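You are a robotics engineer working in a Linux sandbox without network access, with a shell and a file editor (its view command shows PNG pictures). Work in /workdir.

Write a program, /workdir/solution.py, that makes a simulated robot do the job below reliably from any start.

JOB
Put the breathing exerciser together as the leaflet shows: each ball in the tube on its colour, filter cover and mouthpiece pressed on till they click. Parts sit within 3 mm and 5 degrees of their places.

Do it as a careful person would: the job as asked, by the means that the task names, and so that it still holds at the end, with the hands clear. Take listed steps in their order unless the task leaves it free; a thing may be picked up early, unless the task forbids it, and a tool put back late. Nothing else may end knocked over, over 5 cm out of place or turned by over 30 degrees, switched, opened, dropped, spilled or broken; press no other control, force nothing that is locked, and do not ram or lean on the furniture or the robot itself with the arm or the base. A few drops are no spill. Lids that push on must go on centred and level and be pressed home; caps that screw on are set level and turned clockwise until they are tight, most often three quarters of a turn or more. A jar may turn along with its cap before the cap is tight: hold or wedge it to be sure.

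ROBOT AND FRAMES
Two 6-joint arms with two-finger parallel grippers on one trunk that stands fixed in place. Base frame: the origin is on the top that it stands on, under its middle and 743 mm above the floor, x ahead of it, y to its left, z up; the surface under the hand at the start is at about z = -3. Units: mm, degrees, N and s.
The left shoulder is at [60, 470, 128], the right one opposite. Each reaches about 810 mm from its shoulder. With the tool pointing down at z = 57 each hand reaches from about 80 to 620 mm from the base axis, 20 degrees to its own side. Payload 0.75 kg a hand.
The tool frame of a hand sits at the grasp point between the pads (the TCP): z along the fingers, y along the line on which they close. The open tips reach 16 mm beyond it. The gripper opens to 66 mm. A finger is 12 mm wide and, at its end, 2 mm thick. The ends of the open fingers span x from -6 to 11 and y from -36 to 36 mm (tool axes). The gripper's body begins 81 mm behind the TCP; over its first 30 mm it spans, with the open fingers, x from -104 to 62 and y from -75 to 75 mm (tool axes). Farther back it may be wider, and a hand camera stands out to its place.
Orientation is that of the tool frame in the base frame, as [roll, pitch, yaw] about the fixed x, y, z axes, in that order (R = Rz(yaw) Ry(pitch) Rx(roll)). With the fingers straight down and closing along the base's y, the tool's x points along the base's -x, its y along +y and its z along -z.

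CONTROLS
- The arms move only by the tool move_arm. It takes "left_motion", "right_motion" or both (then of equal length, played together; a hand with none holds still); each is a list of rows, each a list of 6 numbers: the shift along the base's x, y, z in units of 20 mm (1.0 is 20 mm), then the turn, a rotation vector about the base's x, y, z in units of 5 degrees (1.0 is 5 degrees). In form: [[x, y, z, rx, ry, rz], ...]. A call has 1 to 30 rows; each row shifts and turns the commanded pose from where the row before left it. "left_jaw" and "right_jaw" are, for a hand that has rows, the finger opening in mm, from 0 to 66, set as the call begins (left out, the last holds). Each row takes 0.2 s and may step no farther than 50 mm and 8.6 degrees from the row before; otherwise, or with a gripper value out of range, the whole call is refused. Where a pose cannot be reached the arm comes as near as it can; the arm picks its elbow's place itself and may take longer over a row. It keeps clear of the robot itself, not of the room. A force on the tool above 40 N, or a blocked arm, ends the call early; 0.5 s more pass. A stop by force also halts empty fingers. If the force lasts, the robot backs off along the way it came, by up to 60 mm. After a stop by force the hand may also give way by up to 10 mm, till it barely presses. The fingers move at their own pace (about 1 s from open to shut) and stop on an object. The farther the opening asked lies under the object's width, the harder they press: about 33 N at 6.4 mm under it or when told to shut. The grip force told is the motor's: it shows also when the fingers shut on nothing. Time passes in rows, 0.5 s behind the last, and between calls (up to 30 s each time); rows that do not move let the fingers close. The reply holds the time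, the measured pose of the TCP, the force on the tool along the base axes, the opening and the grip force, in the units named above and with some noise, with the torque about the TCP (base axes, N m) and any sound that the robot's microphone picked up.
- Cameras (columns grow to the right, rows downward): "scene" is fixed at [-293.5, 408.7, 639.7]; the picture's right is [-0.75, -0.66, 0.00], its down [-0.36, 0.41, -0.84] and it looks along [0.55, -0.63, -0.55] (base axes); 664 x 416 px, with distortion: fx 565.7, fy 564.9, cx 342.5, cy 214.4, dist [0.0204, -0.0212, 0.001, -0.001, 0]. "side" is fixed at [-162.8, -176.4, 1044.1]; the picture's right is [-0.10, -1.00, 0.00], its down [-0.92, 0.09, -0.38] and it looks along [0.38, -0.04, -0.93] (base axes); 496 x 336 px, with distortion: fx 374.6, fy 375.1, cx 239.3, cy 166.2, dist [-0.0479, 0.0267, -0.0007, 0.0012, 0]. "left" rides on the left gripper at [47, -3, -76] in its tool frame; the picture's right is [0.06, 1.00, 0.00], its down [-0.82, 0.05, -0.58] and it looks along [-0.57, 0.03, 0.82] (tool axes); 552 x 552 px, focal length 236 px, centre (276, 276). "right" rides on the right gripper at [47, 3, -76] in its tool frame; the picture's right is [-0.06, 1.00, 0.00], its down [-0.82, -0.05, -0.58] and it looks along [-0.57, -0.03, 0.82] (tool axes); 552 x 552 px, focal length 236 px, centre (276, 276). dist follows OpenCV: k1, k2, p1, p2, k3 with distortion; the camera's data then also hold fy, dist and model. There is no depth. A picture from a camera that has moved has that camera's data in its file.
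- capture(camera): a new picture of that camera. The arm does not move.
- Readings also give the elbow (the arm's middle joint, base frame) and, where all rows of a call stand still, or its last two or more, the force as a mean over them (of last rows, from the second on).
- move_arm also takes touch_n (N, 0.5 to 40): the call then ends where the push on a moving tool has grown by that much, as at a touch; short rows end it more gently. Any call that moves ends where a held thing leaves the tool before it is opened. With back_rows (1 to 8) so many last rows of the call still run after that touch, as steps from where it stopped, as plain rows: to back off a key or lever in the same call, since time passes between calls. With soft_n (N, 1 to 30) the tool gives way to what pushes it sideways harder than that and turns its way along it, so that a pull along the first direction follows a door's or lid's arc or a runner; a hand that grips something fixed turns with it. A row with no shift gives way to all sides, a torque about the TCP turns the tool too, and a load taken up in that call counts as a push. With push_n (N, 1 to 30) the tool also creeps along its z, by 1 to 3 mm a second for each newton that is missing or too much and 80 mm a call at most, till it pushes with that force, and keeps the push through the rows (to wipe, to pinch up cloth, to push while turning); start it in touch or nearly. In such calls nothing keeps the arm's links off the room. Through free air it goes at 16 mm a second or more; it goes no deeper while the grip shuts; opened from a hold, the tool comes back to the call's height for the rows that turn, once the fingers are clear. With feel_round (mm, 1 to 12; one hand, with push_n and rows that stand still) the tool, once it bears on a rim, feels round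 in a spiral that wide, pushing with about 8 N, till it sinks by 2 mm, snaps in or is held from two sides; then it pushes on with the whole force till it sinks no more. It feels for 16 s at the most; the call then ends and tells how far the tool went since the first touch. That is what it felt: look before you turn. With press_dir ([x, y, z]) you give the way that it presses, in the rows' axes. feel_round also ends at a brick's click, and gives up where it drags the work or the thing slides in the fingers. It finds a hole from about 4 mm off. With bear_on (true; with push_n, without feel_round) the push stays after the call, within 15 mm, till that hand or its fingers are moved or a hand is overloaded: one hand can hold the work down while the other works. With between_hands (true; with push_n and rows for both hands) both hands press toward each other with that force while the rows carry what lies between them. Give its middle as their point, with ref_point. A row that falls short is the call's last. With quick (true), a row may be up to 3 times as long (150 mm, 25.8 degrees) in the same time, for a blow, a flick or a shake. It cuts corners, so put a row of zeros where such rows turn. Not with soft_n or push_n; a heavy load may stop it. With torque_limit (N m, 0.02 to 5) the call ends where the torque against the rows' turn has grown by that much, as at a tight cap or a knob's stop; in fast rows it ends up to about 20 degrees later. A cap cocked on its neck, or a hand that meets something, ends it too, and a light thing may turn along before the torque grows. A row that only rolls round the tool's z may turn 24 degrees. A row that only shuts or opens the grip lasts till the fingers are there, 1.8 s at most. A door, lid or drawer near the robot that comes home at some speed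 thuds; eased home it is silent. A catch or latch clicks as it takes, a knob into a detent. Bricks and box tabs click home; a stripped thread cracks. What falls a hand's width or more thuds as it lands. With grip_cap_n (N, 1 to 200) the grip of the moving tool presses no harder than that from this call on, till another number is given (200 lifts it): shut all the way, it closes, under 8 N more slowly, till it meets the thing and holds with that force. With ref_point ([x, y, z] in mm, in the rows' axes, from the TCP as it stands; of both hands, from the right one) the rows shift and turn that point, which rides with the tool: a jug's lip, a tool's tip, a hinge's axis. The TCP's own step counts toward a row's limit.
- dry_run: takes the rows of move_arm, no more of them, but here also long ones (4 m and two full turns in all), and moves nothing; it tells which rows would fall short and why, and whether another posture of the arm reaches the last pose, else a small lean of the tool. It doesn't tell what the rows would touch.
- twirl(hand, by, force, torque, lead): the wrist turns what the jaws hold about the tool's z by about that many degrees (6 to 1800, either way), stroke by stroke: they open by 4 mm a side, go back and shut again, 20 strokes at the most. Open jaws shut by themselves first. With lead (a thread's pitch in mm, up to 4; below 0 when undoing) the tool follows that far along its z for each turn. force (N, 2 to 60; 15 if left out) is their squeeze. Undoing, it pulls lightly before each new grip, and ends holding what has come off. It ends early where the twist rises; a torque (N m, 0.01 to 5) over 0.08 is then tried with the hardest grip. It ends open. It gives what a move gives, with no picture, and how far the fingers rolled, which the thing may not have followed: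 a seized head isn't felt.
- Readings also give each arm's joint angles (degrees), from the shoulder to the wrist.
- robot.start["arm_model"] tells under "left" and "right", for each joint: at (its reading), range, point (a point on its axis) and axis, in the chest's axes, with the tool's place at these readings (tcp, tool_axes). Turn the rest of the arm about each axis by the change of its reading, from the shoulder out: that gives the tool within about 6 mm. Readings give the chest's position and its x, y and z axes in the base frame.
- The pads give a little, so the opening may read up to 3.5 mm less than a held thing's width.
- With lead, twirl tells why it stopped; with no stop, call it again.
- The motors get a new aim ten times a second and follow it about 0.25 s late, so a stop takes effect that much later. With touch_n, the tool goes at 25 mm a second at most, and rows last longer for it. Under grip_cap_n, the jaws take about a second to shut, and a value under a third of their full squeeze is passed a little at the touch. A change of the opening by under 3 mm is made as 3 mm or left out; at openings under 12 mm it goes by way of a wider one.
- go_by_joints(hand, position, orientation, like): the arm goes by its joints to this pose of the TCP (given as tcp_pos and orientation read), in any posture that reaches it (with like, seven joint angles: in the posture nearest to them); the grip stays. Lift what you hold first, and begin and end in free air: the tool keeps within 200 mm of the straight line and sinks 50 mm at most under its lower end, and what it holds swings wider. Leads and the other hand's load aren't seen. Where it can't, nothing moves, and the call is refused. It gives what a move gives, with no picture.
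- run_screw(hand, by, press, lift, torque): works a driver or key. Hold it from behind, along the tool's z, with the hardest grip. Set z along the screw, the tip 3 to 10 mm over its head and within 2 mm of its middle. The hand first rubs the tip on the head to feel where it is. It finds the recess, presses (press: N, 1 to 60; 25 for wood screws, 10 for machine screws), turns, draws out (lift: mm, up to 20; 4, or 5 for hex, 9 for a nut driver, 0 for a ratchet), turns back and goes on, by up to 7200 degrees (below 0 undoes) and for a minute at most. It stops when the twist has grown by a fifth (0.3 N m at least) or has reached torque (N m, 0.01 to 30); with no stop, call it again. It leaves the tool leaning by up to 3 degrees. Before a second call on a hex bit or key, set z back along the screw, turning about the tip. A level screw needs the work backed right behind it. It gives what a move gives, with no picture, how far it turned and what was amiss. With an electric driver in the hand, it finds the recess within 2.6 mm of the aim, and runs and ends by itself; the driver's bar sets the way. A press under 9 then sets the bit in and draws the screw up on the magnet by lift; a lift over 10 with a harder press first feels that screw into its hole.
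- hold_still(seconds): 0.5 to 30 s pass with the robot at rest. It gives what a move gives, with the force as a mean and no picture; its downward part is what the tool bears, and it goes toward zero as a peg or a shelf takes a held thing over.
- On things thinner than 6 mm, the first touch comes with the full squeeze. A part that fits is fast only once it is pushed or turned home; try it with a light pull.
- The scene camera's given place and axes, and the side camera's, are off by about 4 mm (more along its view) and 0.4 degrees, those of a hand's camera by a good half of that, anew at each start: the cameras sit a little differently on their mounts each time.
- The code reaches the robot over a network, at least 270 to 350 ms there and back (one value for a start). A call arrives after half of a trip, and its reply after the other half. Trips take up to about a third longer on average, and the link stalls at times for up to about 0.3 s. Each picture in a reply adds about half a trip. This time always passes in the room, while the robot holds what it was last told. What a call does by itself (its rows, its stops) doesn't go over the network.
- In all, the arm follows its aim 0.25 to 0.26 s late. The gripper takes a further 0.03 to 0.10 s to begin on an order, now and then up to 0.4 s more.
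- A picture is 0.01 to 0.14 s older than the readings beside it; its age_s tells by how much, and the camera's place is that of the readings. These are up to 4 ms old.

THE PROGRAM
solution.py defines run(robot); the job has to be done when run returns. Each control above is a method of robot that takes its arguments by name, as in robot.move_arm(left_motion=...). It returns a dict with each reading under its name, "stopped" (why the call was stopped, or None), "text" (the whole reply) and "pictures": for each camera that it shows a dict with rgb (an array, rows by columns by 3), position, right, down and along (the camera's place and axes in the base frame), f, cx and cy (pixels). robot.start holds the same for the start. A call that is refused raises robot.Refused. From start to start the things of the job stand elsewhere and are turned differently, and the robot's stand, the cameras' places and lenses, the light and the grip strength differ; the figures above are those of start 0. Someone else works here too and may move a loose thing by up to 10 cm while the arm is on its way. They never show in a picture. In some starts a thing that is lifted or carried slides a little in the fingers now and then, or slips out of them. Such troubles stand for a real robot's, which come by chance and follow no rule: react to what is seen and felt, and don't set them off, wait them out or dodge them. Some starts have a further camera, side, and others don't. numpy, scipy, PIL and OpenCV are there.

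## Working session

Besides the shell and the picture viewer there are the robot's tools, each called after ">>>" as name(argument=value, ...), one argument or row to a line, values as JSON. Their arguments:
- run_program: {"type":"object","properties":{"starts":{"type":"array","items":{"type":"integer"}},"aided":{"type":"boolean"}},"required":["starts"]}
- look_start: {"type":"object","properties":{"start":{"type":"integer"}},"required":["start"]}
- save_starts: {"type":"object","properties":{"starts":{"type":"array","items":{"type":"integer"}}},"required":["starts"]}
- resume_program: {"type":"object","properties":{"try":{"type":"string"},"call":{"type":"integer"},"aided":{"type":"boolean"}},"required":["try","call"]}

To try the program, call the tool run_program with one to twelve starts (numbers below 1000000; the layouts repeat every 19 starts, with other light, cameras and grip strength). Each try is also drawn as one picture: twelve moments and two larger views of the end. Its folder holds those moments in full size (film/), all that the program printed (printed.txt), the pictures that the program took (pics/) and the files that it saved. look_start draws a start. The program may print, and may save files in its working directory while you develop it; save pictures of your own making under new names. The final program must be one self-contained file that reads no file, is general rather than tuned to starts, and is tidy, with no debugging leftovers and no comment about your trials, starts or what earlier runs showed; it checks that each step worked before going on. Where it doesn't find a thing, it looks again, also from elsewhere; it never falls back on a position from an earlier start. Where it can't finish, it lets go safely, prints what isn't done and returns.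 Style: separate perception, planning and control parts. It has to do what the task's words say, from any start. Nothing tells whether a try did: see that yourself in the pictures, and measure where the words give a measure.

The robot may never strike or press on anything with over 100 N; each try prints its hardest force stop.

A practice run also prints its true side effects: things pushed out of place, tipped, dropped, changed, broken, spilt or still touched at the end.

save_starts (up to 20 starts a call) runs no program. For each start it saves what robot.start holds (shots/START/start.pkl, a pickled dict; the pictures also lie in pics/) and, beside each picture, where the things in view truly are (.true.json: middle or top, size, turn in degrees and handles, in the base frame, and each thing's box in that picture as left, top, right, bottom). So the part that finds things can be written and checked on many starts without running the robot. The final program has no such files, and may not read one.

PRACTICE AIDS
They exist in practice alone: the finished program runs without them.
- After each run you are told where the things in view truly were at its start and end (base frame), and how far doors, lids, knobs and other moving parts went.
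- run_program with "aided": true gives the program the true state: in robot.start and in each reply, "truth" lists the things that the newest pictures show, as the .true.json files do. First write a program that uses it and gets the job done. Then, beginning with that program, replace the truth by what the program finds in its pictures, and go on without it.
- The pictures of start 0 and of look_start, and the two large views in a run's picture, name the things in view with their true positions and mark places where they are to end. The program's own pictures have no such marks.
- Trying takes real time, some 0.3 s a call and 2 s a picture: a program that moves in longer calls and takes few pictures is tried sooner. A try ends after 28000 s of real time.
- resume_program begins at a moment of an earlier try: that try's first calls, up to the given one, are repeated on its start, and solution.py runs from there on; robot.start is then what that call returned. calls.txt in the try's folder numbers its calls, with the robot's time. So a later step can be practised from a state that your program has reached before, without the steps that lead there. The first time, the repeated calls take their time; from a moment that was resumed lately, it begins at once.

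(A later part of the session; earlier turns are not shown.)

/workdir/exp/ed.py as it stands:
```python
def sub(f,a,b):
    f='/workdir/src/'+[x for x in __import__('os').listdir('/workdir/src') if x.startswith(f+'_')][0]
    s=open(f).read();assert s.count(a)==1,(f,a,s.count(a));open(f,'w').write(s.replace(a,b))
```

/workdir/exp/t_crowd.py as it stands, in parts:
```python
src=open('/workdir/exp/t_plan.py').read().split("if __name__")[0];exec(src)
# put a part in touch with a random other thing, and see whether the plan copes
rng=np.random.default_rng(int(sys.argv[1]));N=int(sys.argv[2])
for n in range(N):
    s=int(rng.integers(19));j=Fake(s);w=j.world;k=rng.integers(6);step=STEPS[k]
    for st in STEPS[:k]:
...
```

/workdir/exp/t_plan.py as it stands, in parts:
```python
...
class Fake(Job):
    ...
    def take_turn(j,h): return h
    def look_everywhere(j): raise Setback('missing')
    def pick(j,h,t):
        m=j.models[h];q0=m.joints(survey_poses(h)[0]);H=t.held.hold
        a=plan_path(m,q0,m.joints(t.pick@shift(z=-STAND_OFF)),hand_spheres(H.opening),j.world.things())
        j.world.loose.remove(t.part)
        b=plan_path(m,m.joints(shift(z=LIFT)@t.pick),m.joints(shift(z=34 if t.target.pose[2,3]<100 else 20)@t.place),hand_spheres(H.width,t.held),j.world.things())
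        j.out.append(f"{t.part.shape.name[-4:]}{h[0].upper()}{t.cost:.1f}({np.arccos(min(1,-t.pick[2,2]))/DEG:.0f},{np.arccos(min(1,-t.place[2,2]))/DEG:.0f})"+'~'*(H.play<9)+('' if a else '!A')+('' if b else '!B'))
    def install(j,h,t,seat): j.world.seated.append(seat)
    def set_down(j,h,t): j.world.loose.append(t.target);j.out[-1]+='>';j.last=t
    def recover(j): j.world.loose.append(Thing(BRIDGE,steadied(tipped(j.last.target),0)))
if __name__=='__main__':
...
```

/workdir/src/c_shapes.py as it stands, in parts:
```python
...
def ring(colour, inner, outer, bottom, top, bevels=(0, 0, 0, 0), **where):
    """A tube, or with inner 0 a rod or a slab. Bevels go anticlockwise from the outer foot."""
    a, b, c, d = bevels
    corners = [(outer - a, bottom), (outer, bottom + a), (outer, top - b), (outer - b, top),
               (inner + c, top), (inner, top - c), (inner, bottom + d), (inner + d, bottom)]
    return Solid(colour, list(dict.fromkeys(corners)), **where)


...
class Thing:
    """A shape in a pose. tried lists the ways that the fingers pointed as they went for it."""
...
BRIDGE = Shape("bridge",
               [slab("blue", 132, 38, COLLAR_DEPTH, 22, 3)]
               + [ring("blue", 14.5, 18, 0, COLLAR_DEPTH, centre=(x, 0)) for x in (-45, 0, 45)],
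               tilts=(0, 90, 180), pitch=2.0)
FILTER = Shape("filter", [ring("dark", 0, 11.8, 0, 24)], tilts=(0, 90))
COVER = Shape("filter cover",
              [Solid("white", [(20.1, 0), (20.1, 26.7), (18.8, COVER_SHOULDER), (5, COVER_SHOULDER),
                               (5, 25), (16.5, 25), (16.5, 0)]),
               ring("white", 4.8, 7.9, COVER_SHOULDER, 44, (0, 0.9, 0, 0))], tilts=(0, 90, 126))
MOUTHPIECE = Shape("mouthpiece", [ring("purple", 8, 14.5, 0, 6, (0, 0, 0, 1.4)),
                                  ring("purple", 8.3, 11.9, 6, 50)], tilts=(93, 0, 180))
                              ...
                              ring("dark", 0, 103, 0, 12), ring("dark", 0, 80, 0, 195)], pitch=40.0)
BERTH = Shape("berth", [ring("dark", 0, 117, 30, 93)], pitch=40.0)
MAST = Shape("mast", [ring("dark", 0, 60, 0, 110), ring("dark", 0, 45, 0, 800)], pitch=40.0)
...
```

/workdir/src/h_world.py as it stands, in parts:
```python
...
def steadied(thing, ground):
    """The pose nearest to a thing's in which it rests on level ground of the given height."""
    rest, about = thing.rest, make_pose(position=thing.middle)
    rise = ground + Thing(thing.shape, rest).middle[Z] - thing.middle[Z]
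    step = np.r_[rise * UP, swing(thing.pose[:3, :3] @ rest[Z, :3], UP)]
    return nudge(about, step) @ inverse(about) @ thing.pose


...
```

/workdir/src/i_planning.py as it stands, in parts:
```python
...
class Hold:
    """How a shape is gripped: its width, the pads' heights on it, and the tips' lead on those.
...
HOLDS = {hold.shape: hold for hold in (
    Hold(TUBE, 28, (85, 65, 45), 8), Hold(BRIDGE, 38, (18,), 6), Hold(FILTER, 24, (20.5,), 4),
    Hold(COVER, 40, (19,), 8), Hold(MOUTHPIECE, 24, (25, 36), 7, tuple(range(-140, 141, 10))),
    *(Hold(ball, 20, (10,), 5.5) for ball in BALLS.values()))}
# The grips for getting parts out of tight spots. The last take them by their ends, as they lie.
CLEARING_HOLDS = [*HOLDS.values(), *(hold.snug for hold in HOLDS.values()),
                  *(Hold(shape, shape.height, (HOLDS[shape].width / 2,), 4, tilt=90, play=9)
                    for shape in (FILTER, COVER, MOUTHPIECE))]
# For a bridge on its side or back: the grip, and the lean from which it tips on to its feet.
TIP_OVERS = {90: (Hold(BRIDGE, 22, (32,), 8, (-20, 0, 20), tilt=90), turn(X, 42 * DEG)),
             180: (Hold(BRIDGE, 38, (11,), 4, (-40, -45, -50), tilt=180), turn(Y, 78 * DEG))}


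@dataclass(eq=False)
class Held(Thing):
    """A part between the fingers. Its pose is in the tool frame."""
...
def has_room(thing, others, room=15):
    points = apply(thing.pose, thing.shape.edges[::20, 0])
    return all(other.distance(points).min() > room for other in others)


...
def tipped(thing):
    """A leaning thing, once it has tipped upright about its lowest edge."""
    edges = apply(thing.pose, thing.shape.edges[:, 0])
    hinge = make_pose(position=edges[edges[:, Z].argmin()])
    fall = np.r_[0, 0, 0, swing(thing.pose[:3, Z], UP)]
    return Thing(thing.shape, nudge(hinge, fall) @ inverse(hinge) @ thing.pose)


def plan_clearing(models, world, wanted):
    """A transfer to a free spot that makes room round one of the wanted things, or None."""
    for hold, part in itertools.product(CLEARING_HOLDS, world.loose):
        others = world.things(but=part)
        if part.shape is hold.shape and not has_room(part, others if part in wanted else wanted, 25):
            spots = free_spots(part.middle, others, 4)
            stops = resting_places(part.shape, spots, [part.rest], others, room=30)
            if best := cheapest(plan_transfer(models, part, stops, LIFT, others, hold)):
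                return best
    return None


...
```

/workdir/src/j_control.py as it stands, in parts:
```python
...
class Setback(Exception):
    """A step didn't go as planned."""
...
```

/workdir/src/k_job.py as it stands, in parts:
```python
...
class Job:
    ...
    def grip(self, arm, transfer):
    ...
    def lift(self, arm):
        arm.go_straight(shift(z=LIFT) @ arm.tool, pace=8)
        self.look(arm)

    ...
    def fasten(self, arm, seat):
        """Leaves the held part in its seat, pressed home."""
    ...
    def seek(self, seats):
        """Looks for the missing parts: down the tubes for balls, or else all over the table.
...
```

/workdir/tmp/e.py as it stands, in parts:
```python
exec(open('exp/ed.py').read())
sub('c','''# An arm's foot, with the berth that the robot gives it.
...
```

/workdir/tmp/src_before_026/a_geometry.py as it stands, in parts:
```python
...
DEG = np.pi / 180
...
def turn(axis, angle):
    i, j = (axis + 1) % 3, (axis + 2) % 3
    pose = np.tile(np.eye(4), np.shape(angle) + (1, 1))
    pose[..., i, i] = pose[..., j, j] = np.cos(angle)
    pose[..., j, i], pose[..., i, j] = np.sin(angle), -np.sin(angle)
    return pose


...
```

```bash
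cd /workdir && cat src/d_views.py src/f_fitting.py src/g_search.py
```

```text
# ======================================================================================
# Perception: pictures
# ======================================================================================

# Corners of the finger on the tool's +y side, with the gripper shut.
FINGER = np.vstack([grid((-1.5, 9), (0, 1), (16,)), grid((-24, 22), (4, 26), (-34,)),
                    grid((-26, 29), (4, 27), (-46,)), grid((-21, 24), (5, 27), (-72,))])
# The outline of that finger's end, as its camera sees it.
FINGERTIP = np.array([(12.7, 9.33, -4), (8.83, 0, 16), (-1.44, 0, 16), (-7.8, 1.5, -4)])
# For each colour, the middle and spread of: log(red / green), log(blue / green) and
# log(green / the table's green).
COLOURS = {
    "wood": ((0.18, -0.31, -0.1), (0.06, 0.1, 0.35)),
    "clear": ((-0.1, -0.03, -0.3), (0.1, 0.11, 0.25)),
    "white": ((0.03, -0.07, 0.05), (0.04, 0.06, 0.28)),
    "dark": ((0.045, -0.02, -1.1), (0.07, 0.09, 0.3)),
    "blue": ((-0.45, 0.29, -0.4), (0.12, 0.09, 0.4)),
    "purple": ((0.41, 0.59, -0.9), (0.13, 0.2, 0.45)),
    "red": ((1.05, -0.12, -1.0), (0.25, 0.12, 0.45)),
    "yellow": ((0.2, -1.17, -0.1), (0.1, 0.25, 0.4)),
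    "green": ((-0.52, -0.58, -0.5), (0.2, 0.2, 0.5)),
    "clay": ((0.7, -0.55, -1.2), (0.12, 0.15, 0.4)),
}
LABEL = {colour: k + 1 for k, colour in enumerate(COLOURS)}


class View:
    """A picture from a hand's camera, with the joint readings at which it was taken."""

    def __init__(self, picture, model, gap):
        self.rgb, self.model, self.gap = np.ascontiguousarray(picture["rgb"]), model, gap
        self.lens = np.array([[picture["f"], 0, picture["cx"] - 0.5],
                              [0, picture["f"], picture["cy"] - 0.5], [0, 0, 1]])
        reading = picture_pose(picture) @ inverse(model.nominal_mount)
        self.joints = nominal_joints(model.hand, reading)
        self.locate()

    def locate(self):
        self.pose = self.model.camera(self.joints)

    def pixels(self, local):
        """Where points that are given in the camera's own frame show."""
        return local[..., :2] / np.maximum(local[..., Z:], 1) * self.lens[0, 0] + self.lens[:2, 2]

    def project(self, points):
        return self.pixels(apply(inverse(self.pose), points))

    @cached_property
    def clear(self):
        """1 where the picture isn't covered by the hand's own fingers."""
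        clear = np.zeros(self.rgb.shape[:2], np.uint8)
        clear[2:-24, 2:-2] = 1
        for outline in finger_outlines(self.model, self.gap):
            corners = np.round(outline * self.lens[0, 0] + self.lens[:2, 2])
            cv2.fillConvexPoly(clear, np.int32(corners), 0)
        return clear

    @cached_property
    def labels(self):
        """The label of each pixel's colour, judged against the table's; 0 on fingers and glare."""
        smooth = cv2.GaussianBlur(self.rgb + np.float32(4), (0, 0), 0.6)
        red, green, blue = cv2.split(np.log(smooth))
        tones, table = np.array([red - green, blue - green, green]), [*COLOURS["wood"][0][:2], 0]
        wood = ((abs(tones[0] - table[0]) < 0.1) & (abs(tones[1] - table[1]) < 0.13)
                & (self.clear > 0))
        if wood.any():
            tones -= (np.median(tones[:, wood], 1) - table)[:, None, None]
        misfit = [(((tones - middle[:, None, None]) / spread[:, None, None]) ** 2).sum(0)
                  + 2 * np.log(spread).sum() for middle, spread in np.float32([*COLOURS.values()])]
        labels = (np.argmin(misfit, 0) + 1).astype(np.uint8) * self.clear
        return labels * ~((labels == LABEL["white"]) & (self.rgb[..., 0] > 243))

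    def blank_out(self, thing):
        """Marks what a thing covers of the picture as hidden."""
        outline = cv2.convexHull(np.int32(self.project(apply(thing.pose, thing.shape.edges[:, 0]))))
        for layer in (self.labels, self.clear):
            cv2.fillConvexPoly(layer, outline, 0)
            cv2.polylines(layer, [outline], True, 0, 5)

    def labels_at(self, points):
        local = apply(inverse(self.pose), points)
        labels = sample(self.labels, self.pixels(local)[None], cv2.INTER_NEAREST)[0]
        return labels * (local[:, Z] > 1)


def finger_outlines(model, gap):
    """What each finger covers of its hand's picture, at a focal length of 1."""
    for side in (-1, 1):
        corners = apply(inverse(model.mount), (FINGER + [0, gap / 2, 0]) * [1, side, 1])
        yield cv2.convexHull(np.float32(corners[:, :2] / np.maximum(corners[:, Z:], 1)))


def picture_pose(picture):
    axes = np.array([picture["right"], picture["down"], picture["along"]]).T
    return make_pose(Rotation.from_matrix(axes).as_matrix(), picture["position"])


def sample(image, pixels, blend=cv2.INTER_LINEAR):
    """The image at pixel positions (n, m, 2); zero outside it."""
    return cv2.remap(image, pixels.astype(np.float32), None, blend)


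# ======================================================================================
# Perception: fitting shapes to the edges in pictures
# ======================================================================================

CONTRASTS = np.float32([(2, -2, 0), (0, -2, 2), (0.33, 0.33, 0.33)])


def unhidden(points, eye, others):
    """Which of the points none of the other things hides from the eye."""
    sight, length, free = unit(eye - points), norm(eye - points), np.ones(len(points), bool)
    for other in others:
        size = norm(other.shape.half_size)
        nearest = ((other.middle - points) * sight).sum(1)
        close = ((norm(np.cross(other.middle - points, sight)) < size + 2)
                 & (nearest > -size) & (nearest < length + size))
        if close.any():
            steps = (nearest[close, None] + np.arange(-size, size, 4)).clip(3, length[close, None])
            lines = points[close, None] + sight[close, None] * steps[..., None]
            free[close] &= other.distance(lines).min(1) > 0.7
    return free


def visible_edges(thing, view, others, most=600):
    """Edge points that show in a view, the way across each, and the label within outlines."""
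    points, first, second = thing.shape.edges.transpose(1, 0, 2)
    sight = unit(apply(inverse(thing.pose), view.pose[None, :3, 3]) - points)
    a, b = (first * sight).sum(1), (second * sight).sum(1)
    outline = a * b < 0
    keep = outline | (np.minimum(a, b) > 0.08) & ((first * second).sum(1) < 0.8)
    keep &= np.random.default_rng(0).random(len(keep)) * keep.sum() < most
    labels = np.array([LABEL[colour] for colour in thing.shape.edge_colours]) * outline
    across = unit(np.cross(np.cross(first, second), sight))
    across *= np.where((across * (first + second)).sum(1, keepdims=True) < 0, -1, 1)
    steps = np.arange(1, min(100, 2 * norm(thing.shape.half_size)), 1.7)[:, None]
    lines = (points + 0.15 * across)[keep, None] + sight[keep, None] * steps
    keep[keep] = ~thing.shape.contains(lines).any(1)
    points = apply(thing.pose, points)
    keep &= apply(inverse(view.pose), points)[:, Z] > 20
    keep[keep] = unhidden(points[keep], view.pose[:3, 3], others)
    return points[keep], across[keep] @ thing.pose[:3, :3].T, labels[keep]


def edge_candidates(thing, view, others, frame, reach, most):
    """Searches across each visible edge for changes of colour, up to reach mm either way.

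    Returns their offsets in pixels and their likelihoods, and by how many pixels each edge
    moves as the thing shifts and turns in the given frame.
    """
    points, across, labels = visible_edges(thing, view, others, most)
    if len(points) < 8:
        return None
    local, normals = apply(inverse(view.pose), points), across @ view.pose[:3, :2]
    scale = view.lens[0, 0] / local[:, Z] / norm(normals)
    pixels, normals = view.pixels(local), unit(normals)
    half = int(4 * (3.5 + reach * np.median(scale)))
    offsets = np.arange(-half, half + 1) / 4
    lanes = pixels[:, None] + normals[:, None] * offsets[:, None]
    sideways = (normals[:, ::-1] * [1, -1])[:, None]
    profile = sum(np.float32(sample(view.rgb, lanes + k * sideways)) for k in (-1, 0, 1)) / 3
    # A lens blurs the light itself, which goes about as the square of a pixel's value.
    light = profile ** 2 / (2 * profile.mean() + 1)
    change = ndimage.gaussian_filter1d(light, 2.5, axis=1, order=1, mode="nearest") * 4
    strength = norm(change @ CONTRASTS.T) / (profile.mean() + 20)
    shown = ndimage.minimum_filter1d(sample(view.clear, lanes), 13) > 0
    strength *= (strength == ndimage.maximum_filter1d(strength, 7)) & shown
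    own = np.float32(sample(view.labels, lanes, cv2.INTER_NEAREST) == labels[:, None])
    drop = -ndimage.gaussian_filter1d(own * (labels > 0)[:, None], 8, order=1) * 20
    likelihood = strength ** 2 / (strength ** 2 + 0.03 ** 2) * (0.4 + 0.6 * np.clip(drop, -0.5, 1))
    best = np.argsort(-likelihood, 1)[:, :6]
    slopes = np.c_[across @ frame[:3, :3], np.cross(points - frame[:3, 3], across) @ frame[:3, :3]]
    keep = shown[:, half]
    return (offsets[best][keep], np.take_along_axis(likelihood, best, 1)[keep],
            (slopes * scale[:, None])[keep])


def settle(offsets, likelihood, slopes, expected, spread, reach):
    """The step that best puts the edges on candidates, and the share of them that lie on one."""
    scale = norm(slopes[:, :3])[:, None]
    trial = np.minimum(spread, reach / 2 / (np.sqrt(((slopes / scale) ** 2).mean(0)) + 1e-9))
    steps = np.random.default_rng(0).normal(size=(min(1 + 3 * int(reach - 1), 20), 6)) * trial * 0.7
    steps[0] = 0
    for width in np.geomspace(reach / 4, 0.15, 12):
        blur = np.hypot(0.45, width * scale)
        miss = offsets - (steps @ slopes.T)[..., None]
        odds = likelihood * np.exp(-0.5 * (miss / blur) ** 2) / 0.1
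        weight = odds / (1 + odds.sum(2, keepdims=True)) / (2 * blur) ** 2
        normal = (slopes.T * weight.sum(2)[:, None]) @ slopes + np.diag(spread ** -2)
        pull = (weight * offsets).sum(2) @ slopes + expected / spread ** 2
        steps = np.linalg.solve(normal, pull[..., None])[..., 0]
    merit = np.log1p(odds.sum(2)).sum(1) / 4 - 0.5 * norm((steps - expected) / spread) ** 2
    return steps[merit.argmax()], np.minimum(odds[merit.argmax()].sum(1) / 3, 1).mean()


def fit(thing, views, spread, reach, others=(), frame=None):
    """Moves a thing onto its edges in the views. Returns it and the share of edges found.

    spread tells how far it may shift (mm) and turn (degrees) in the frame, which by default
    has the base frame's axes and lies in the thing's middle.
    """
    frame = make_pose(position=thing.middle) if frame is None else frame
    spread = np.array(spread) * np.repeat([1, DEG], 3)
    in_frame, moved, support = inverse(frame) @ thing.pose, np.zeros(6), 0.0
    for lane, most in ((reach, 600), (max(reach / 3, 1.5), 900), (1.0, 2000)):
        pivot = frame @ shift(*moved[:3])
        found = [edge_candidates(thing, view, others, pivot, lane, most / len(views))
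                 for view in views]
        found = [np.vstack(part) for part in zip(*filter(None, found))]
        if not found or len(found[0]) < 12:
            return thing, 0.0
        step, support = settle(*found, -moved, spread, lane)
        moved += step
        thing = Thing(thing.shape, frame @ nudge(np.eye(4), moved) @ in_frame)
    return thing, support


# ======================================================================================
# Perception: finding things
# ======================================================================================

CELL = 3.0
TABLE_LOW, TABLE_HIGH = np.array([-60.0, -780.0]), np.array([780.0, 720.0])
# What there is to find, in the order of search, and the rating from which it counts as seen.
INVENTORY = {BASE: 1, BOARD: 1, BRIDGE: 1, MOUTHPIECE: 1, **dict.fromkeys(BALLS.values(), 1),
             FILTER: 1, TUBE: 3, COVER: 1}
LEAST_RATING = dict.fromkeys(INVENTORY, 0.45) | {BASE: 0.28, FILTER: 0.52, TUBE: 0.42}
# At how many headings a shape that lies on the table makes much the same patch of colour.
TURNS_ALIKE = {BASE: 2, BOARD: 2, BRIDGE: 2, MOUTHPIECE: 2, TUBE: 1, FILTER: 5, COVER: 10}


class ColourMap:
    """Tells, for level slices over the table, where the views agree on a colour."""

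    def __init__(self, views):
        self.views, self.slices = views, {}

    def slice(self, height):
        if height not in self.slices:
            size = tuple(((TABLE_HIGH - TABLE_LOW) / CELL).astype(int))
            to_base = np.array([[CELL, 0, TABLE_LOW[X]], [0, CELL, TABLE_LOW[Y]],
                                [0, 0, height], [0, 0, 1]])
            votes = np.zeros((len(LABEL) + 1,) + size[::-1], np.float32)
            rows, columns = np.indices(size[::-1])
            for view in self.views:
                warp = view.lens @ inverse(view.pose)[:3] @ to_base
                labels = cv2.warpPerspective(view.labels, warp, size,
                                             flags=cv2.INTER_NEAREST | cv2.WARP_INVERSE_MAP)
                depth = warp[2, 0] * columns + warp[2, 1] * rows + warp[2, 2]
                votes[labels, rows, columns] += (depth > 30) * 300 / np.maximum(depth, 300)
            self.slices[height] = votes / (votes[1:].sum(0) + 0.4)
        return self.slices[height]

    @cached_property
    def table(self):
        """1 where a place lies well within the outline of the wooden top."""
        wood = np.uint8(self.slice(0)[LABEL["wood"]] > 0.5)
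        patches = cv2.findContours(cv2.erode(wood, np.ones((3, 3))), cv2.RETR_EXTERNAL,
                                   cv2.CHAIN_APPROX_SIMPLE)[0]
        patches = [patch for patch in patches if cv2.contourArea(patch) > 1000]
        if patches:
            wood = cv2.fillConvexPoly(0 * wood, cv2.convexHull(np.vstack(patches)), 1)
        return cv2.erode(wood, np.ones((21, 21)), borderValue=0)

    def candidates(self, shape, rest, known, count):
        """The likeliest places for a shape in one attitude, away from the known things."""
        turned = not shape.is_round or abs(rest[Z, Z]) < 0.9
        radius = norm(shape.half_size)
        yaws = np.linspace(0, np.pi, int(6 + radius / 5) if turned else 1, endpoint=False)
        span = np.arange(-int(radius / CELL) - 4, int(radius / CELL) + 5) * CELL
        level = Thing(shape, rest).middle[Z]
        heights = [level * 0.5, level, level * 1.6] if level > 40 else [
            apply(rest, UP[None] * shape.solids[0].profile[:, 1].mean())[0, Z]]
        scores = []
        for yaw in yaws:
            thing, score = Thing(shape, turn(Z, yaw) @ rest), 0
            for height in heights:
                gaps = thing.distance(grid(span, span, [height])).reshape(len(span), -1).T
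                inside, around = gaps < -1, (gaps > 3) & (gaps < 12)
                votes = self.slice(5 * round(height / 5 + 0.6))[LABEL[shape.colour]]
                score += cv2.filter2D(votes, -1, inside / inside.sum() - around / around.sum())
            scores.append(score / len(heights))
        best, yaw, found = np.max(scores, 0) * self.table, yaws[np.argmax(scores, 0)], []
        peaks = np.argwhere((best > 0.18) & (best == ndimage.maximum_filter(best, 7)))
        for row, column in sorted(peaks, key=lambda peak: -best[tuple(peak)]):
            place = shift(*(TABLE_LOW + CELL * np.array([column, row])))
            thing = Thing(shape, place @ turn(Z, yaw[row, column]) @ rest)
            thing.pose[Z, 3] += ground_under(thing, known)
            if not (len(found) >= count or overlaps(thing, known + found) or blends(thing, known)):
                found.append(thing)
        return found


def core_points(thing):
    """Points that lie well inside a thing's main solid."""
    solid = max(thing.shape.solids, key=lambda s: (s.radius + sum(s.core)) * (s.top - s.bottom))
    sizes = np.r_[np.add(solid.core, solid.radius * 0.6), (solid.top - solid.bottom) / 2]
    points = grid(*[np.linspace(-1, 1, 3 + int(size / 15)) * max(0.7 * size, size - 7)
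                    for size in sizes])
    return apply(thing.pose, points + UP * (solid.top + solid.bottom) / 2)


def overlaps(thing, others):
    return any(np.mean(other.distance(core_points(thing)) < 0) > 0.25
               or np.mean(thing.distance(core_points(other)) < 0) > 0.5 for other in others)


def blends(thing, others):
    """Whether a thing would lie on an arm's foot, with the same colour."""
    return thing.shape.colour == PEDESTAL.colour and any(
        other.distance(thing.middle[None])[0] < 14 for other in others if other.shape is PEDESTAL)


def best_views(thing, views, others, count):
    """The views that show most of a thing, and largest."""
    points = core_points(thing)
    worth = [np.mean((view.labels_at(points) > 0) & unhidden(points, view.pose[:3, 3], others))
             / norm(view.pose[:3, 3] - thing.middle) for view in views]
    return [views[k] for k in np.argsort(worth)[::-1][:count] if worth[k] > 0]


def colour_share(thing, views, others):
    """How much of what shows of a thing has its colour; None if too little of it shows.

    A clear tube takes on the colours behind it, and the cover looks dark in its own shade.
    """
    points = core_points(thing)
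    labels = np.concatenate([view.labels_at(points)[unhidden(points, view.pose[:3, 3], others)]
                             for view in views])
    labels = labels[labels > 0]
    if len(labels) < min(0.3 * len(points), 15):
        return None
    share = np.mean(labels == LABEL[thing.shape.colour])
    if thing.shape is TUBE:
        return np.clip(2 * share + np.mean(labels == LABEL["white"]), 0.7, 1)
    if thing.shape is COVER:
        return share + 0.5 * np.mean(labels == LABEL["dark"])
    return share


def fit_resting(thing, views, others, reach, slack=1.0):
    """Fits a thing that rests on something level, and rates how well it shows from 0 to 1.

    slack is the doubt in its height.
    """
    thing, support = fit(thing, views, [8, 8, slack, slack / 4, slack / 4, 15], reach, others)
    share = colour_share(thing, views, others)
    return thing, support * (0.6 if share is None else share)


def guesses(shape, colours, known, count):
    """Poses in which things of a shape may rest beside the known ones."""
    for rest in shape.rests:
        turns = TURNS_ALIKE[shape] if abs(rest[Z, Z]) < 0.9 or shape in (BASE, BOARD) else 1
        for guess in colours.candidates(shape, rest, known, count + 1):
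            about = make_pose(position=guess.middle)
            for yaw in np.linspace(0, 2 * np.pi, turns, endpoint=False):
                yield Thing(shape, about @ turn(Z, yaw) @ inverse(about) @ guess.pose)


def search(guessed, views, known, count, least, slack, askew):
    """Up to count of the guessed things that the views rate above least, best first.

    With askew, they may also lean on something.
    """
    def rate(guess, slack, trust):
        chosen = best_views(guess, views, known, 5)
        if len(chosen) < 2:
            return 0, guess
        thing, rating = fit_resting(guess, chosen, known, 9, slack)
        if askew and is_sunken(thing, known):
            return 0, guess
        trust *= min(0.7 + 0.1 * len(chosen), 1) * (1 if thing.pose[Z, Z] > 0.9 else 0.93)
        return rating * trust, thing

    rated = sorted((rate(guess, slack, 1) for guess in guessed), key=lambda pair: -pair[0])
    for _, thing in rated[:count + 2]:
        rated.append(rate(thing, slack, 0.97))
        if askew:
            rated.append(rate(rate(thing, 50, 1)[1], 50, 0.85))
    found = []
    for rating, thing in sorted(rated, key=lambda pair: -pair[0]):
        if rating > least and not overlaps(thing, known + found):
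            found.append(thing)
    return found[:count]


def is_sunken(thing, known):
    """Whether a thing would reach into the table or into a plate that lies on it."""
    points = apply(thing.pose, thing.shape.edges[::5, 0])
    return thing.lowest < -4 or any(np.mean(other.distance(points) < -2.5) > 0.03
                                    for other in known if other.shape in (BOARD, BASE))


def ground_under(thing, known):
    foot = np.array([[*thing.middle[:2], BOARD_PLATE / 2]])
    return max((other.shape.solids[0].top for other in known
                if other.shape in (BOARD, BASE) and other.distance(foot)[0] < 1), default=0.0)


def find_leaflet(points, views):
    """The leaflet's stand, from the points that lie in a plane with its lean; None if none do."""
    points = points[(points[:, Z] > 5) & (points[:, Z] < 275) & (norm(points) < 1000)]
    frames = turn(Z, np.arange(0, 360, 0.5) * DEG) @ turn(X, np.pi / 2 - LEAFLET_LEAN)
    best = None
    for frame in frames:
        local = apply(inverse(frame), points)
        near = abs(local[:, None, Z] - local[:, Z]) < 4
        if near.any() and (best is None or near.sum(1).max() > len(best[1])):
            best = frame, local[near[near.sum(1).argmax()]]
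    if best is None or len(best[1]) < 25:
        return None
    middle = np.percentile(best[1], (1, 99), axis=0).mean(0)
    return Thing(STAND, fit_leaflet(best[0] @ shift(*middle), views)[0].pose)


def fit_leaflet(rough, views):
    """The best of several fits of the leaflet's outline, begun side by side in its plane."""
    views = best_views(Thing(LEAFLET, rough), views, [], 8)
    return max((fit(Thing(LEAFLET, pose), views, [10, 10, 1, 0.5, 0.5, 1], 14, frame=pose)
                for pose in rough @ shift(*grid(range(-90, 91, 15), (-15, 0, 15)).T)),
               key=lambda pair: pair[1])
```

```bash
cd /workdir && python - <<'E'
s=open('exp/t_plan.py').read()
s=s.replace("def look_everywhere(j): raise Setback('missing')","def seek(j,seats): raise Setback('missing')\n    def lift(j,h): pass\n    def fasten(j,h,seat): pass").replace("def pick(j,h,t):","def grip(j,h,t):").replace("'~'*(H.play<9)","'~'*(H.play<9)+'E'*(H.play==9)")
open('exp/t_plan.py','w').write(s)
E
(timeout 550 python exp/t_crowd.py 11 70 > tmp/c1.txt 2>&1 &) ; timeout 550 python exp/t_crowd.py 12 70 > tmp/c2.txt 2>&1; sleep 5; cat tmp/c1.txt tmp/c2.txt
```

```text
OK  7 mouthpiece t93 by drying board [324. 321.] 14s ieceL296.3(15,3)> ieceL4.0(53,40)> ieceR0.9(10,10)
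OK  16 bridge t90 by base [246. -70.] 1s idgeR1.7(20,51)> idgeR1.4(20,20)
OK  18 mouthpiece t93 by base [  86. -103.] 7s ieceR111.4(27,27)> ieceR3.1(43,50)
OK  11 filter cover t90 by base [340. -49.] 7s overR2.5(36,20)~> overL5.0(50,40)> overR2.0(20,20)
OK  3 bridge t180 by filter cover [ 335. -355.] 2s lterR1.0(0,0)> overR1.2(0,0)> idgeR3.0(45,57)> idgeR0.9(0,0)
OK  8 mouthpiece t93 by base [312.  12.] 4s ieceL3.2(15,3)~> ieceL3.1(33,60)
OK  2 filter t90 by mast [ 32. -68.] 3s lterR4.4(40,40)~> lterR3.3(40,50)
OK  5 filter cover t90 by mouthpiece [ 172. -307.] 4s ieceR1.6(7,7)> overR4.9(33,60)
OK  10 mouthpiece t93 by drying board [354.  60.] 8s ieceL110.5(7,7)> ieceR3.7(53,40)
OK  16 filter t90 by filter cover [ 82. -27.] 3s overR1.4(10,10)> lterL4.5(30,60)
OK  15 tube t90 by mouthpiece [ 272. -256.] 11s tubeR3.0(40,50)> tubeR0.4(0,0)
OK  15 tube t90 by green ball [548. 182.] 10s tubeL4.2(40,50)> tubeR0.4(10,10)
OK  11 bridge t90 by drying board [310. 113.] 1s idgeL1.8(0,48)> idgeL1.0(10,10)
OK  13 filter t90 by base [ 146. -106.] 5s lterR108.9(15,0)> lterL3.7(30,60)
OK  10 mouthpiece t93 by mast [60. 54.] 7s ieceL5.2(53,40)> ieceR0.9(10,10)
OK  13 filter t90 by base [150. -42.] 6s lterR105.3(0,0)> lterL3.5(40,50)
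OK  16 filter t90 by filter cover [119. -21.] 5s lterR109.8(18,10)> lterR4.5(30,60)
BAD 15 bridge t180 by base [597.  71.] 0s [missing]
OK  4 filter t90 by mouthpiece [ 256. -126.] 5s ieceR1.6(3,3)> lterR3.4(40,50)
OK  10 mouthpiece t180 by drying board [320. 212.] 6s ieceL111.0(40,47)> ieceR3.0(43,50)
BAD 2 red ball t0 by mouthpiece [ 611. -320.] 1s [missing]
OK  6 filter cover t126 by mast [90. -3.] 4s overR104.0(26,10)> overL2.7(40,50)
OK  3 filter cover t90 by mouthpiece [ 111. -272.] 3s overR3.4(36,20)~> overR2.5(40,50)
BAD 6 bridge t180 by base [377.  34.] 0s [missing]
BAD 7 mouthpiece t93 by base [ 96. -57.] 3s [missing]
OK  1 bridge t90 by drying board [525. 412.] 1s idgeL1.6(0,48)> idgeL1.1(10,10)
OK  13 filter t90 by filter cover [ 422. -106.] 6s lterR109.5(20,20)> lterR3.6(40,50)
OK  18 tube t90 by drying board [406. 398.] 13s tubeL2.7(40,50)> tubeL0.4(0,0)
OK  7 tube t90 by green ball [373.  47.] 11s tubeR4.7(30,60)> tubeR0.3(0,0)
OK  17 bridge t180 by filter [415. -72.] 2s lterR1.2(0,0)> idgeR3.1(45,57)> idgeR0.9(0,0)
OK  12 filter cover t90 by base [318.  44.] 4s overL107.5(25,20)> overR4.1(40,50)
OK  5 bridge t90 by mast [52. 86.] 1s idgeL2.7(20,51)> idgeL1.0(0,0)
OK  13 filter cover t126 by drying board [521. 213.] 4s overL105.0(29,10)> overR3.1(40,50)
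OK  18 filter cover t90 by mast [71. 56.] 5s overL109.7(33,33)> overR3.4(30,60)
OK  7 filter cover t0 by mast [39. 71.] 5s overL4.3(30,30)> overR2.1(20,20)
OK  0 bridge t0 by filter [287. -50.] 1s lterR1.5(10,10)> idgeR1.1(0,0)
BAD 1 filter cover t90 by mast [70. 39.] 1s overL1.8(30,30)E> [missing]
OK  15 bridge t180 by base [ 327. -257.] 1s idgeR2.9(45,57)> idgeR1.0(0,0)
OK  17 filter cover t126 by drying board [382.  29.] 3s overR105.3(26,10)> overR3.7(52,40)
BAD 2 filter cover t126 by mouthpiece [ 630. -315.] 1s [missing]
OK  3 filter cover t126 by mouthpiece [  85. -331.] 4s overR112.0(63,20)> overR2.7(40,50)
OK  3 mouthpiece t93 by mast [82.  4.] 4s ieceR2.8(27,23)~> ieceR3.6(33,60)
OK  11 filter cover t126 by mouthpiece [ 285. -348.] 3s overR105.0(16,20)> overR3.4(42,50)
BAD 8 filter t90 by filter cover [ 563. -254.] 2s overR1.5(10,10)> lterR2.7(30,30)E> [missing]
OK  2 filter cover t126 by drying board [456.  64.] 4s overL105.7(29,10)> overL3.8(33,60)
BAD 14 bridge t180 by base [344.  12.] 0s [missing]
OK  8 mouthpiece t180 by drying board [367. 209.] 5s ieceL110.9(40,47)> ieceL2.9(33,60)
OK  9 bridge t180 by filter [287.  80.] 4s idgeR2.9(45,57)> idgeR1.1(10,10)
OK  3 filter cover t0 by drying board [452. 295.] 4s overL2.6(0,0)> overR1.6(20,20)
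OK  3 mouthpiece t0 by mast [57. 43.] 9s ieceL2.6(30,30)> ieceR0.9(0,0)
OK  10 mouthpiece t93 by base [ 224. -140.] 5s ieceR3.1(30,3)~> ieceR3.8(23,70)
OK  18 filter t90 by filter cover [360.  25.] 4s lterL6.3(30,60)> lterR1.7(10,10)
OK  18 filter t90 by drying board [331. 225.] 6s lterL107.4(15,15)> lterR3.4(40,50)
OK  16 red ball t0 by mast [ 58. -39.] 2s overR1.2(10,10)> ballR4.4(40,20)
OK  11 bridge t90 by base [ 262. -163.] 1s idgeR1.8(0,48)> idgeR1.0(10,10)
OK  9 bridge t90 by mouthpiece [ 479. -177.] 1s idgeR1.7(0,48)> idgeR1.0(10,10)
OK  15 tube t90 by base [ 226. -154.] 10s tubeR4.4(30,60)> tubeR0.4(0,0)
OK  7 mouthpiece t180 by drying board [235. 117.] 9s ieceL113.2(40,47)> ieceR4.4(33,60)
OK  11 mouthpiece t180 by mast [72. 21.] 4s ieceL116.5(50,37)> ieceR3.4(53,40)
OK  13 bridge t180 by base [  82. -114.] 1s idgeR4.6(40,62)> idgeR1.0(0,0)
OK  14 tube t90 by mast [67. 31.] 18s tubeR4.7(30,0)~> tubeL3.4(30,60)> tubeR0.4(10,10)
OK  14 filter cover t126 by mouthpiece [ 286. -513.] 3s overR104.6(16,20)> overR3.0(40,50)
OK  4 filter cover t90 by mast [69. 46.] 3s overL105.5(25,20)> overR2.7(40,50)
BAD 4 bridge t90 by drying board [529.  52.] 0s [missing]
OK  12 mouthpiece t180 by mast [71. 16.] 7s ieceL112.3(40,47)> ieceR3.1(33,60)
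OK  6 filter t90 by mast [ 28. -72.] 3s lterR4.5(40,50)> lterL1.6(10,10)
OK  10 filter cover t126 by drying board [316. 285.] 4s overL105.5(29,10)> overR3.4(30,60)
OK  9 bridge t0 by filter cover [ 282. -204.] 2s overR1.2(0,0)> idgeR1.0(10,10)
BAD 9 mouthpiece t180 by base [478. -35.] 2s [missing]
BAD 8 bridge t180 by mouthpiece [368. -34.] 2s ieceR2.9(15,3)~> [missing]
OK  0 mouthpiece t93 by base [ 254. -263.] 6s ieceR110.8(17,17)> ieceR3.1(43,50)
OK  8 mouthpiece t0 by mast [ 36. -64.] 9s ieceR3.0(30,30)> ieceL0.8(10,10)
OK  17 bridge t180 by mast [103.  75.] 0s idgeL3.0(50,52)> idgeR1.1(0,0)
```

```bash
cd /workdir && python - <<'E'
exec(open('exp/ed.py').read())
sub('i','''# The grips for getting parts out of tight spots. The last take them by their ends, as they lie.
CLEARING_HOLDS = [*HOLDS.values(), *(hold.snug for hold in HOLDS.values()),
                  *(Hold(shape, shape.height, (HOLDS[shape].width / 2,), 4, tilt=90, play=9)
                    for shape in (FILTER, COVER, MOUTHPIECE))]
''','')
sub('i','''tilt=180), turn(Y, 78 * DEG))}
''','''tilt=180), turn(Y, 78 * DEG))}
# The grips for getting parts out of tight spots.
CLEARING_HOLDS = [*HOLDS.values(), *(hold.snug for hold in HOLDS.values()),
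                  *(replace(hold, pitches=Hold.pitches).snug for hold, _ in TIP_OVERS.values())]
''')
sub('i','''        if part.shape is hold.shape and not has_room(part, others if part in wanted else wanted, 25):
''','''        neighbours = others if part in wanted else wanted
        if part.shape is hold.shape and not has_room(part, neighbours, 25):
''')
sub('c','ring("dark", 0, 117, 30, 93)','ring("dark", 0, 115, 32, 93)')
s=open('exp/t_plan.py').read()
s=s.replace("def recover(j): j.world.loose.append(Thing(BRIDGE,steadied(tipped(j.last.target),0)))","def recover(j): j.world.loose.append(Thing(BRIDGE,steadied(tipped(j.last.target),0)) if j.last.held.hold.play>9 else j.last.target)")
open('exp/t_plan.py','w').write(s)
s=open('exp/t_crowd.py').read()
s=s.replace("k=rng.integers(6);","k=rng.integers(6) if len(sys.argv)<4 else int(sys.argv[3]);")
open('exp/t_crowd.py','w').write(s)
E
(timeout 550 python exp/t_crowd.py 11 90 2 > tmp/c1.txt 2>&1 &) ; timeout 550 python exp/t_plan.py $(seq 0 18) > tmp/c2.txt 2>&1; grep -E "BAD|~" tmp/c1.txt; cat tmp/c2.txt
```

```text
BAD 1 bridge t90 by mast [71.  2.] 0s [missing]
OK  14 bridge t90 by mast [ 50. 113.] 2s idgeL0.8(10,10)~> idgeL1.6(0,48)> idgeL2.0(0,0)> idgeR1.2(10,10)
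OK  17 bridge t0 by base [ 278. -192.] 6s idgeR6.3(30,30)~> idgeR1.0(0,0)
BAD 3 bridge t90 by filter cover [ -98. -413.] 0s [missing]
OK  1 bridge t0 by mouthpiece [ 293. -330.] 1s idgeR1.0(0,0)~> idgeR0.9(0,0)
OK  5 bridge t0 by filter cover [ 524. -193.] 1s idgeR1.4(20,20)~> idgeR1.4(20,20)
BAD 3 bridge t0 by drying board [702. -64.] 0s [missing]
OK  4 bridge t90 by mast [ 46. -82.] 1s idgeR0.7(10,10)~> idgeR1.4(0,48)> idgeR1.1(10,10)
BAD 4 bridge t0 by base [503.   8.] 0s [missing]
OK  0 bridge t90 by base [  90. -261.] 3s idgeR1.6(30,30)~> idgeR2.2(20,51)> idgeR0.9(0,0)
BAD 9 bridge t0 by mouthpiece [634. 155.] 0s [missing]
BAD 6 bridge t180 by base [656. 225.] 0s [missing]
BAD 10 bridge t180 by filter [783. -92.] 0s [missing]
OK  16 bridge t90 by filter cover [ 78. -42.] 3s overR1.6(20,20)> idgeR2.4(30,30)~> idgeR1.6(0,48)> idgeR1.3(20,20)
BAD 3 bridge t180 by filter cover [ 658. -188.] 0s [missing]
BAD 10 bridge t180 by filter [ 499. -363.] 1s lterR1.4(0,0)> [missing]
OK  14 bridge t180 by base [180.  40.] 2s idgeL1.2(0,0)~> idgeR4.6(40,62)> idgeR0.9(0,0)
OK  16 bridge t180 by base [151. 109.] 6s idgeL1.3(0,0)~> idgeR3.0(45,57)> idgeR1.4(20,20)
BAD 14 bridge t0 by mast [86. 36.] 0s [missing]
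BAD 8 bridge t180 by filter cover [ 668. -284.] 1s overR1.9(20,20)> [missing]
OK  2 bridge t90 by filter [ 526. -326.] 2s idgeR0.6(0,0)~> idgeR1.4(0,48)> idgeR0.8(0,0)
OK  18 bridge t180 by base [186.  85.] 8s idgeL6.2(50,50)~> idgeL3.0(45,57)> idgeL1.0(0,0)
OK  6 bridge t90 by mast [ 35. -64.] 2s idgeR1.5(30,30)~> idgeR1.5(0,48)> idgeR1.3(20,20)
OK  16 bridge t180 by drying board [576. 353.] 2s idgeL1.6(10,10)~> idgeL3.6(50,52)> idgeL1.0(0,0)
OK  7 bridge t180 by mast [388. -58.] 2s idgeR1.1(0,0)~> idgeR4.0(45,57)> idgeR1.0(0,0)
BAD 12 bridge t180 by drying board [650. -18.] 0s [missing]
OK  2 bridge t180 by base [148. -23.] 1s idgeL1.5(10,10)~> idgeL3.0(45,57)> idgeR1.3(20,20)
BAD 13 bridge t90 by filter cover [848. -33.] 0s [missing]
0 33s tubeR0.5(20,20) tubeR0.6(20,20) tubeR4.8(20,70)> tubeR0.5(10,10) ballR1.6(0,0) ballR1.7(0,0) ballR2.8(30,0) idgeR1.1(0,0) lterR1.7(10,10) overR1.8(20,20) ieceR3.5(23,70)
1 16s tubeL0.3(10,10) tubeL0.5(10,10) tubeL0.6(10,10) ballL1.7(0,10) ballL1.9(0,10) ballR1.9(10,0) idgeR1.0(10,10) lterR1.6(10,10) overR1.8(20,20) ieceR2.9(33,60)
2 17s tubeR0.3(10,10) tubeL0.6(20,20) tubeR0.9(20,20) ballR1.9(10,0) ballL2.1(0,20) ballL2.6(10,20) idgeR0.9(0,0) lterR1.7(10,10) overR1.9(20,20) ieceR6.6(20,80)
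3 17s tubeL0.5(20,20) tubeR0.7(20,20) tubeL1.5(20,20) ballR1.9(10,0) ballL2.3(0,30) ballL2.6(0,30) idgeR0.9(0,0) lterR1.6(10,10) overR1.8(20,20) ieceR6.6(20,80)
4 16s tubeR0.3(10,10) tubeL0.5(10,10) tubeR0.7(20,20) ballL2.1(0,20) ballL2.9(30,20) ballL3.6(40,30) idgeR1.0(10,10) lterR1.8(20,20) overR1.7(20,20) ieceR3.0(43,50)
5 20s tubeL0.2(0,0) tubeL0.3(0,0) tubeL0.5(0,0) ballL1.6(0,0) ballL1.7(0,0) ballL1.7(0,0) idgeR1.5(20,20) lterR1.6(20,20) overR1.6(20,20) ieceR4.5(33,60)
6 28s tubeL0.6(20,20) tubeL0.9(30,30) tubeL3.4(20,70)> tubeR0.7(20,20) ballL2.2(0,20) ballL2.3(0,30) ballL2.3(0,30) idgeR1.2(20,20) lterR2.8(20,20)> lterL1.6(20,20) overR2.5(0,0)> overL1.6(20,20) ieceR3.8(53,40)> ieceL1.1(20,20)
7 19s tubeR0.3(10,10) tubeL0.6(10,10) tubeL0.8(10,10) ballL1.9(0,10) ballL2.1(0,10) ballL2.1(0,10) idgeR1.2(10,10) lterR1.6(10,10) overR2.0(10,10) ieceR3.2(53,40)
8 34s tubeL0.3(10,10) tubeR0.4(10,10) tubeL3.3(30,60)> tubeR0.5(0,0) ballR1.6(0,0) ballL1.8(0,10) ballL2.1(0,20) idgeR1.6(10,10) lterR3.6(0,0) overR3.4(10,10) ieceR109.8(3,3)> ieceL2.8(43,50)
9 24s tubeR0.4(0,0) tubeL1.0(30,30) tubeR1.3(30,30) ballR1.7(0,0) ballR1.7(0,10) ballL2.4(0,30) idgeR1.0(10,10) lterL1.9(20,20) overR1.7(20,20) ieceR110.5(13,13)> ieceR2.9(43,50)
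10 27s tubeL0.3(10,10) tubeL0.7(20,20) tubeL4.0(10,80)> tubeR0.4(0,0) ballL1.7(0,10) ballR1.8(10,0) ballL2.3(0,30) idgeR1.1(10,10) lterR1.5(10,10) overR1.7(20,20) ieceR3.0(43,50)
11 28s tubeL0.3(0,0) tubeL0.4(10,10) tubeL2.8(40,50)> tubeL0.5(10,10) ballR1.7(0,10) ballL1.8(0,0) ballL2.2(10,20) idgeR1.1(10,10) lterR1.7(10,10) overR1.7(20,20) ieceR2.8(43,50)
12 24s tubeL0.3(10,10) tubeL0.4(10,10) tubeL0.8(10,10) ballR1.9(10,0) ballL1.9(0,10) ballL2.3(10,10) idgeR0.8(0,0) lterR1.5(10,10) overR1.8(20,20) ieceR109.6(3,3)> ieceR3.0(43,50)
13 28s tubeR0.5(20,20) tubeL0.6(20,20) tubeL3.2(50,40)> tubeR0.6(10,10) ballL2.1(0,20) ballL2.5(0,40) ballL2.8(10,30) idgeR1.3(0,0) lterR1.6(10,10) overR1.8(20,20) ieceR3.7(43,50)
14 16s tubeR0.3(10,10) tubeL0.4(10,10) tubeL0.9(10,10) ballR1.9(10,0) ballL2.1(0,10) ballL2.3(10,20) idgeR0.9(0,0) lterR2.6(30,30) overR2.9(40,40) ieceR3.1(33,60)
15 15s tubeL0.3(10,10) tubeL0.4(10,10) tubeL0.9(20,20) ballR1.6(0,0) ballR1.9(10,0) ballL2.0(0,10) idgeR0.9(0,0) lterR1.5(10,10) overR2.0(20,20) ieceR4.8(33,60)
16 24s tubeL0.3(0,0) tubeL0.3(10,10) tubeL3.8(30,60)> tubeL0.4(0,0) ballL1.6(0,0) ballL1.9(0,0) ballL2.0(10,10) idgeR1.4(20,20) lterR1.6(10,10) overL2.2(20,20) ieceR4.6(53,40)
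17 21s tubeR0.2(0,0) tubeR0.2(0,0) tubeR1.2(30,30) ballR1.6(0,0) ballR1.6(0,0) ballL2.6(10,30) idgeR0.8(0,0) lterR1.5(10,10) overR1.9(20,20) ieceR3.2(43,50)
18 16s tubeL0.2(0,0) tubeL0.3(10,10) tubeL0.6(10,10) ballL1.9(0,0) ballL1.9(0,10) ballL2.1(20,0) idgeR0.9(10,10) lterR1.9(20,20) overR1.7(20,20) ieceR3.0(43,50)
```

```bash
cd /workdir && for s in 5708 5709; do tail -32 runs/027_start$s/dev.txt | cut -c1-200; echo; done
```

```text
[636   999]     sink/press 3.5 [255.   46.2  76.8] F [-2.4 -2.1 10.2] gap 22.4
[637  1001]     sink/press 3.5 [255.   46.3  76.8] F [ 0.7 -0.9 12.9] gap 22.4
[638  1003]     sink/press 3.5 [255.   46.3  76.7] F [ 0.3 -0.2 15.5] gap 22.4
[639  1005]     sink/press 3.5 [254.9  46.4  76.5] F [-1.6 -0.4 19.5] gap 22.4
[640  1007]     sink/press 3.5 [254.7  46.4  76.3] F [ 0.8 -1.2 21.4] gap 22.4
[641  1009]   TEXT ['heard: snap']
[641  1009]     sink/press 3.5 [254.6  46.1  72.9] F [ 0.8 -2.6 21.3] gap 22.4
[643  1012]   gap 39.0 39.4 0.1
[645  1014]   fit exerciser  [247.8 -44.6  61.9] d [ 0.  -0.4 -0.2] [ 0.  -0.1  0.1] 0.83
[645  1014]   fit mouthpiece  [250.5  34.6  66.4] d [0.2 0.8 1.4] [ 0.1 -0.5 -0. ] 0.87
[645  1014]   SEEN mouthpiece [ 0.5  0.8  1.4  0.1 -0.5 -0. ]
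[645  1014]   HOME mouthpiece True
[646  1021]   travel left [252.4 -22.1 201. ] err [-0.1 -0.1 -1.3 -0.1  0.2  0.3] 0.0s
[648  1024]   travel left [139.5 138.6 353. ] err [ 1.4  0.1  1.7  0.  -0.  -0.1] 0.0s
[650  1027]   travel left [407.  129.5 278.8] err [-0.2 -0.1 -0.7  0.5  0.3  0.5] 0.0s
[652  1029]   travel left [276.3 134.1 340.6] err [-1.2 -0.5 -0.2  0.   0.1 -0.2] 0.0s
[654  1032]   travel left [187.8  49.  282.7] err [ 0.2  0.6 -0.8  0.2  0.   0.1] 0.0s
[655  1032] refresh 1.0s base[248.2 -44.4  14.4]t0 drying board[446.6 182.7  10.9]t1
[655  1032]   SEEN tube on green [-0.2  0.  -0.   0.4  0.5  0.1]
[655  1032]   HOME tube on green True
[655  1032]   SEEN tube on red [-0.2  1.3  0.1  0.3  0.3  0. ]
[655  1032]   HOME tube on red True
[655  1032]   SEEN tube on yellow [-0.3 -0.2 -0.   0.3  0.3 -0.1]
[655  1032]   HOME tube on yellow True
[655  1032]   SEEN bridge [ 0.   0.9  0.2 -0.1  0.3 -0.4]
[655  1032]   HOME bridge True
[655  1032]   HOME filter cover False
[655  1032]   SEEN mouthpiece [-0.1  0.1  0.4  0.1 -0.3 -0.1]
[655  1032]   HOME mouthpiece True
[655  1032]   UNSEEN ['filter cover'] 2.4s
[656  1039]   travel left [260. 470. 300.] err [-0.1 -0.2 -0.3  0.1 -0.1  0.1] 0.0s
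[656  1039] END cpu 124.394443671

[527   860]     sink/press 3.5 [282.3 -97.4  69.2] F [-2.6 -5.4  9. ] gap 23.1
[528   862]     sink/press 3.5 [282.4 -97.4  69.2] F [-1.3 -2.4 12.4] gap 23.1
[529   865]     sink/press 3.5 [282.4 -97.4  69.1] F [-2.7 -2.2 17.9] gap 23.1
[530   867]     sink/press 3.5 [282.7 -97.   67.2] F [-0.1 -1.1 19. ] gap 23.1
[531   869]   TEXT ['heard: snap']
[531   869]     sink/press 3.5 [282.6 -97.5  61.8] F [ 1.7  0.5 19.1] gap 23.1
[533   871]   gap 39.0 38.8 0.1
[535   874]   fit exerciser  [360.8 -62.9  62.5] d [-2.3 -1.1  0. ] [-0.   0.1  0.7] 0.69
[535   874]   fit mouthpiece  [289.2 -95.   65.9] d [ 0.1 -0.1  0.2] [-0.7  3.  -0.1] 0.97
[535   874]   SEEN mouthpiece [-1.2 -0.4  0.3 -0.7  3.  -0.1]
[535   874]   HOME mouthpiece True
[536   880]   travel right [387.4 -95.7 201.3] err [-0.2 -1.4 -1.2 -0.3 -0.4 -0.5] 0.1s
[538   884]   travel right [ 251.1 -241.6  303. ] err [ 0.6 -0.6  3.6 -0.1 -0.1  0.2] 0.0s
[540   887]   travel right [235.  -25.9 268.4] err [-4.7 -0.4 -1.3  0.1 -0.2  0.3] 0.0s
[542   892]   travel right [ 397.8 -250.7  210.3] err [ 1.5 -1.1 -0.8 -0.3 -0.4 -0.1] 0.0s
[544   895]   travel right [ 320.5 -170.9  341.9] err [ 0.9  0.7  0.1  0.1  0.4 -0.1] 0.0s
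[545   895] refresh 1.0s base[360.7 -62.8  13. ]t0 drying board[368.1 281.1  12.2]t1
[545   895]   SEEN tube on green [ 0.3  0.6 -0.   0.8  0.1  0. ]
[545   895]   HOME tube on green True
[545   895]   SEEN tube on red [ 1.1  2.  -0.7 -2.1  0.3  0. ]
[545   895]   HOME tube on red False
[545   895]   SEEN tube on yellow [-0.7 -1.   0.  -0.4  0.8  0.1]
[545   895]   HOME tube on yellow True
[545   895]   SEEN bridge [ 0.2 -0.   0.4  0.2 -0.3 -1. ]
[545   895]   HOME bridge True
[545   895]   SEEN filter cover [-0.1  0.1  0.7  0.8 -0.1  0. ]
[545   895]   HOME filter cover True
[545   895]   SEEN mouthpiece [-0.3 -0.3 -0.   0.1  0.6 -0. ]
[545   895]   HOME mouthpiece True
[545   895]   UNSEEN ['tube on red'] 2.6s
[546   901]   travel right [ 260. -470.  300.] err [-0.7  0.1 -1.3 -0.4 -0.1  0.1] 0.0s
[546   901] END cpu 125.941101256
```

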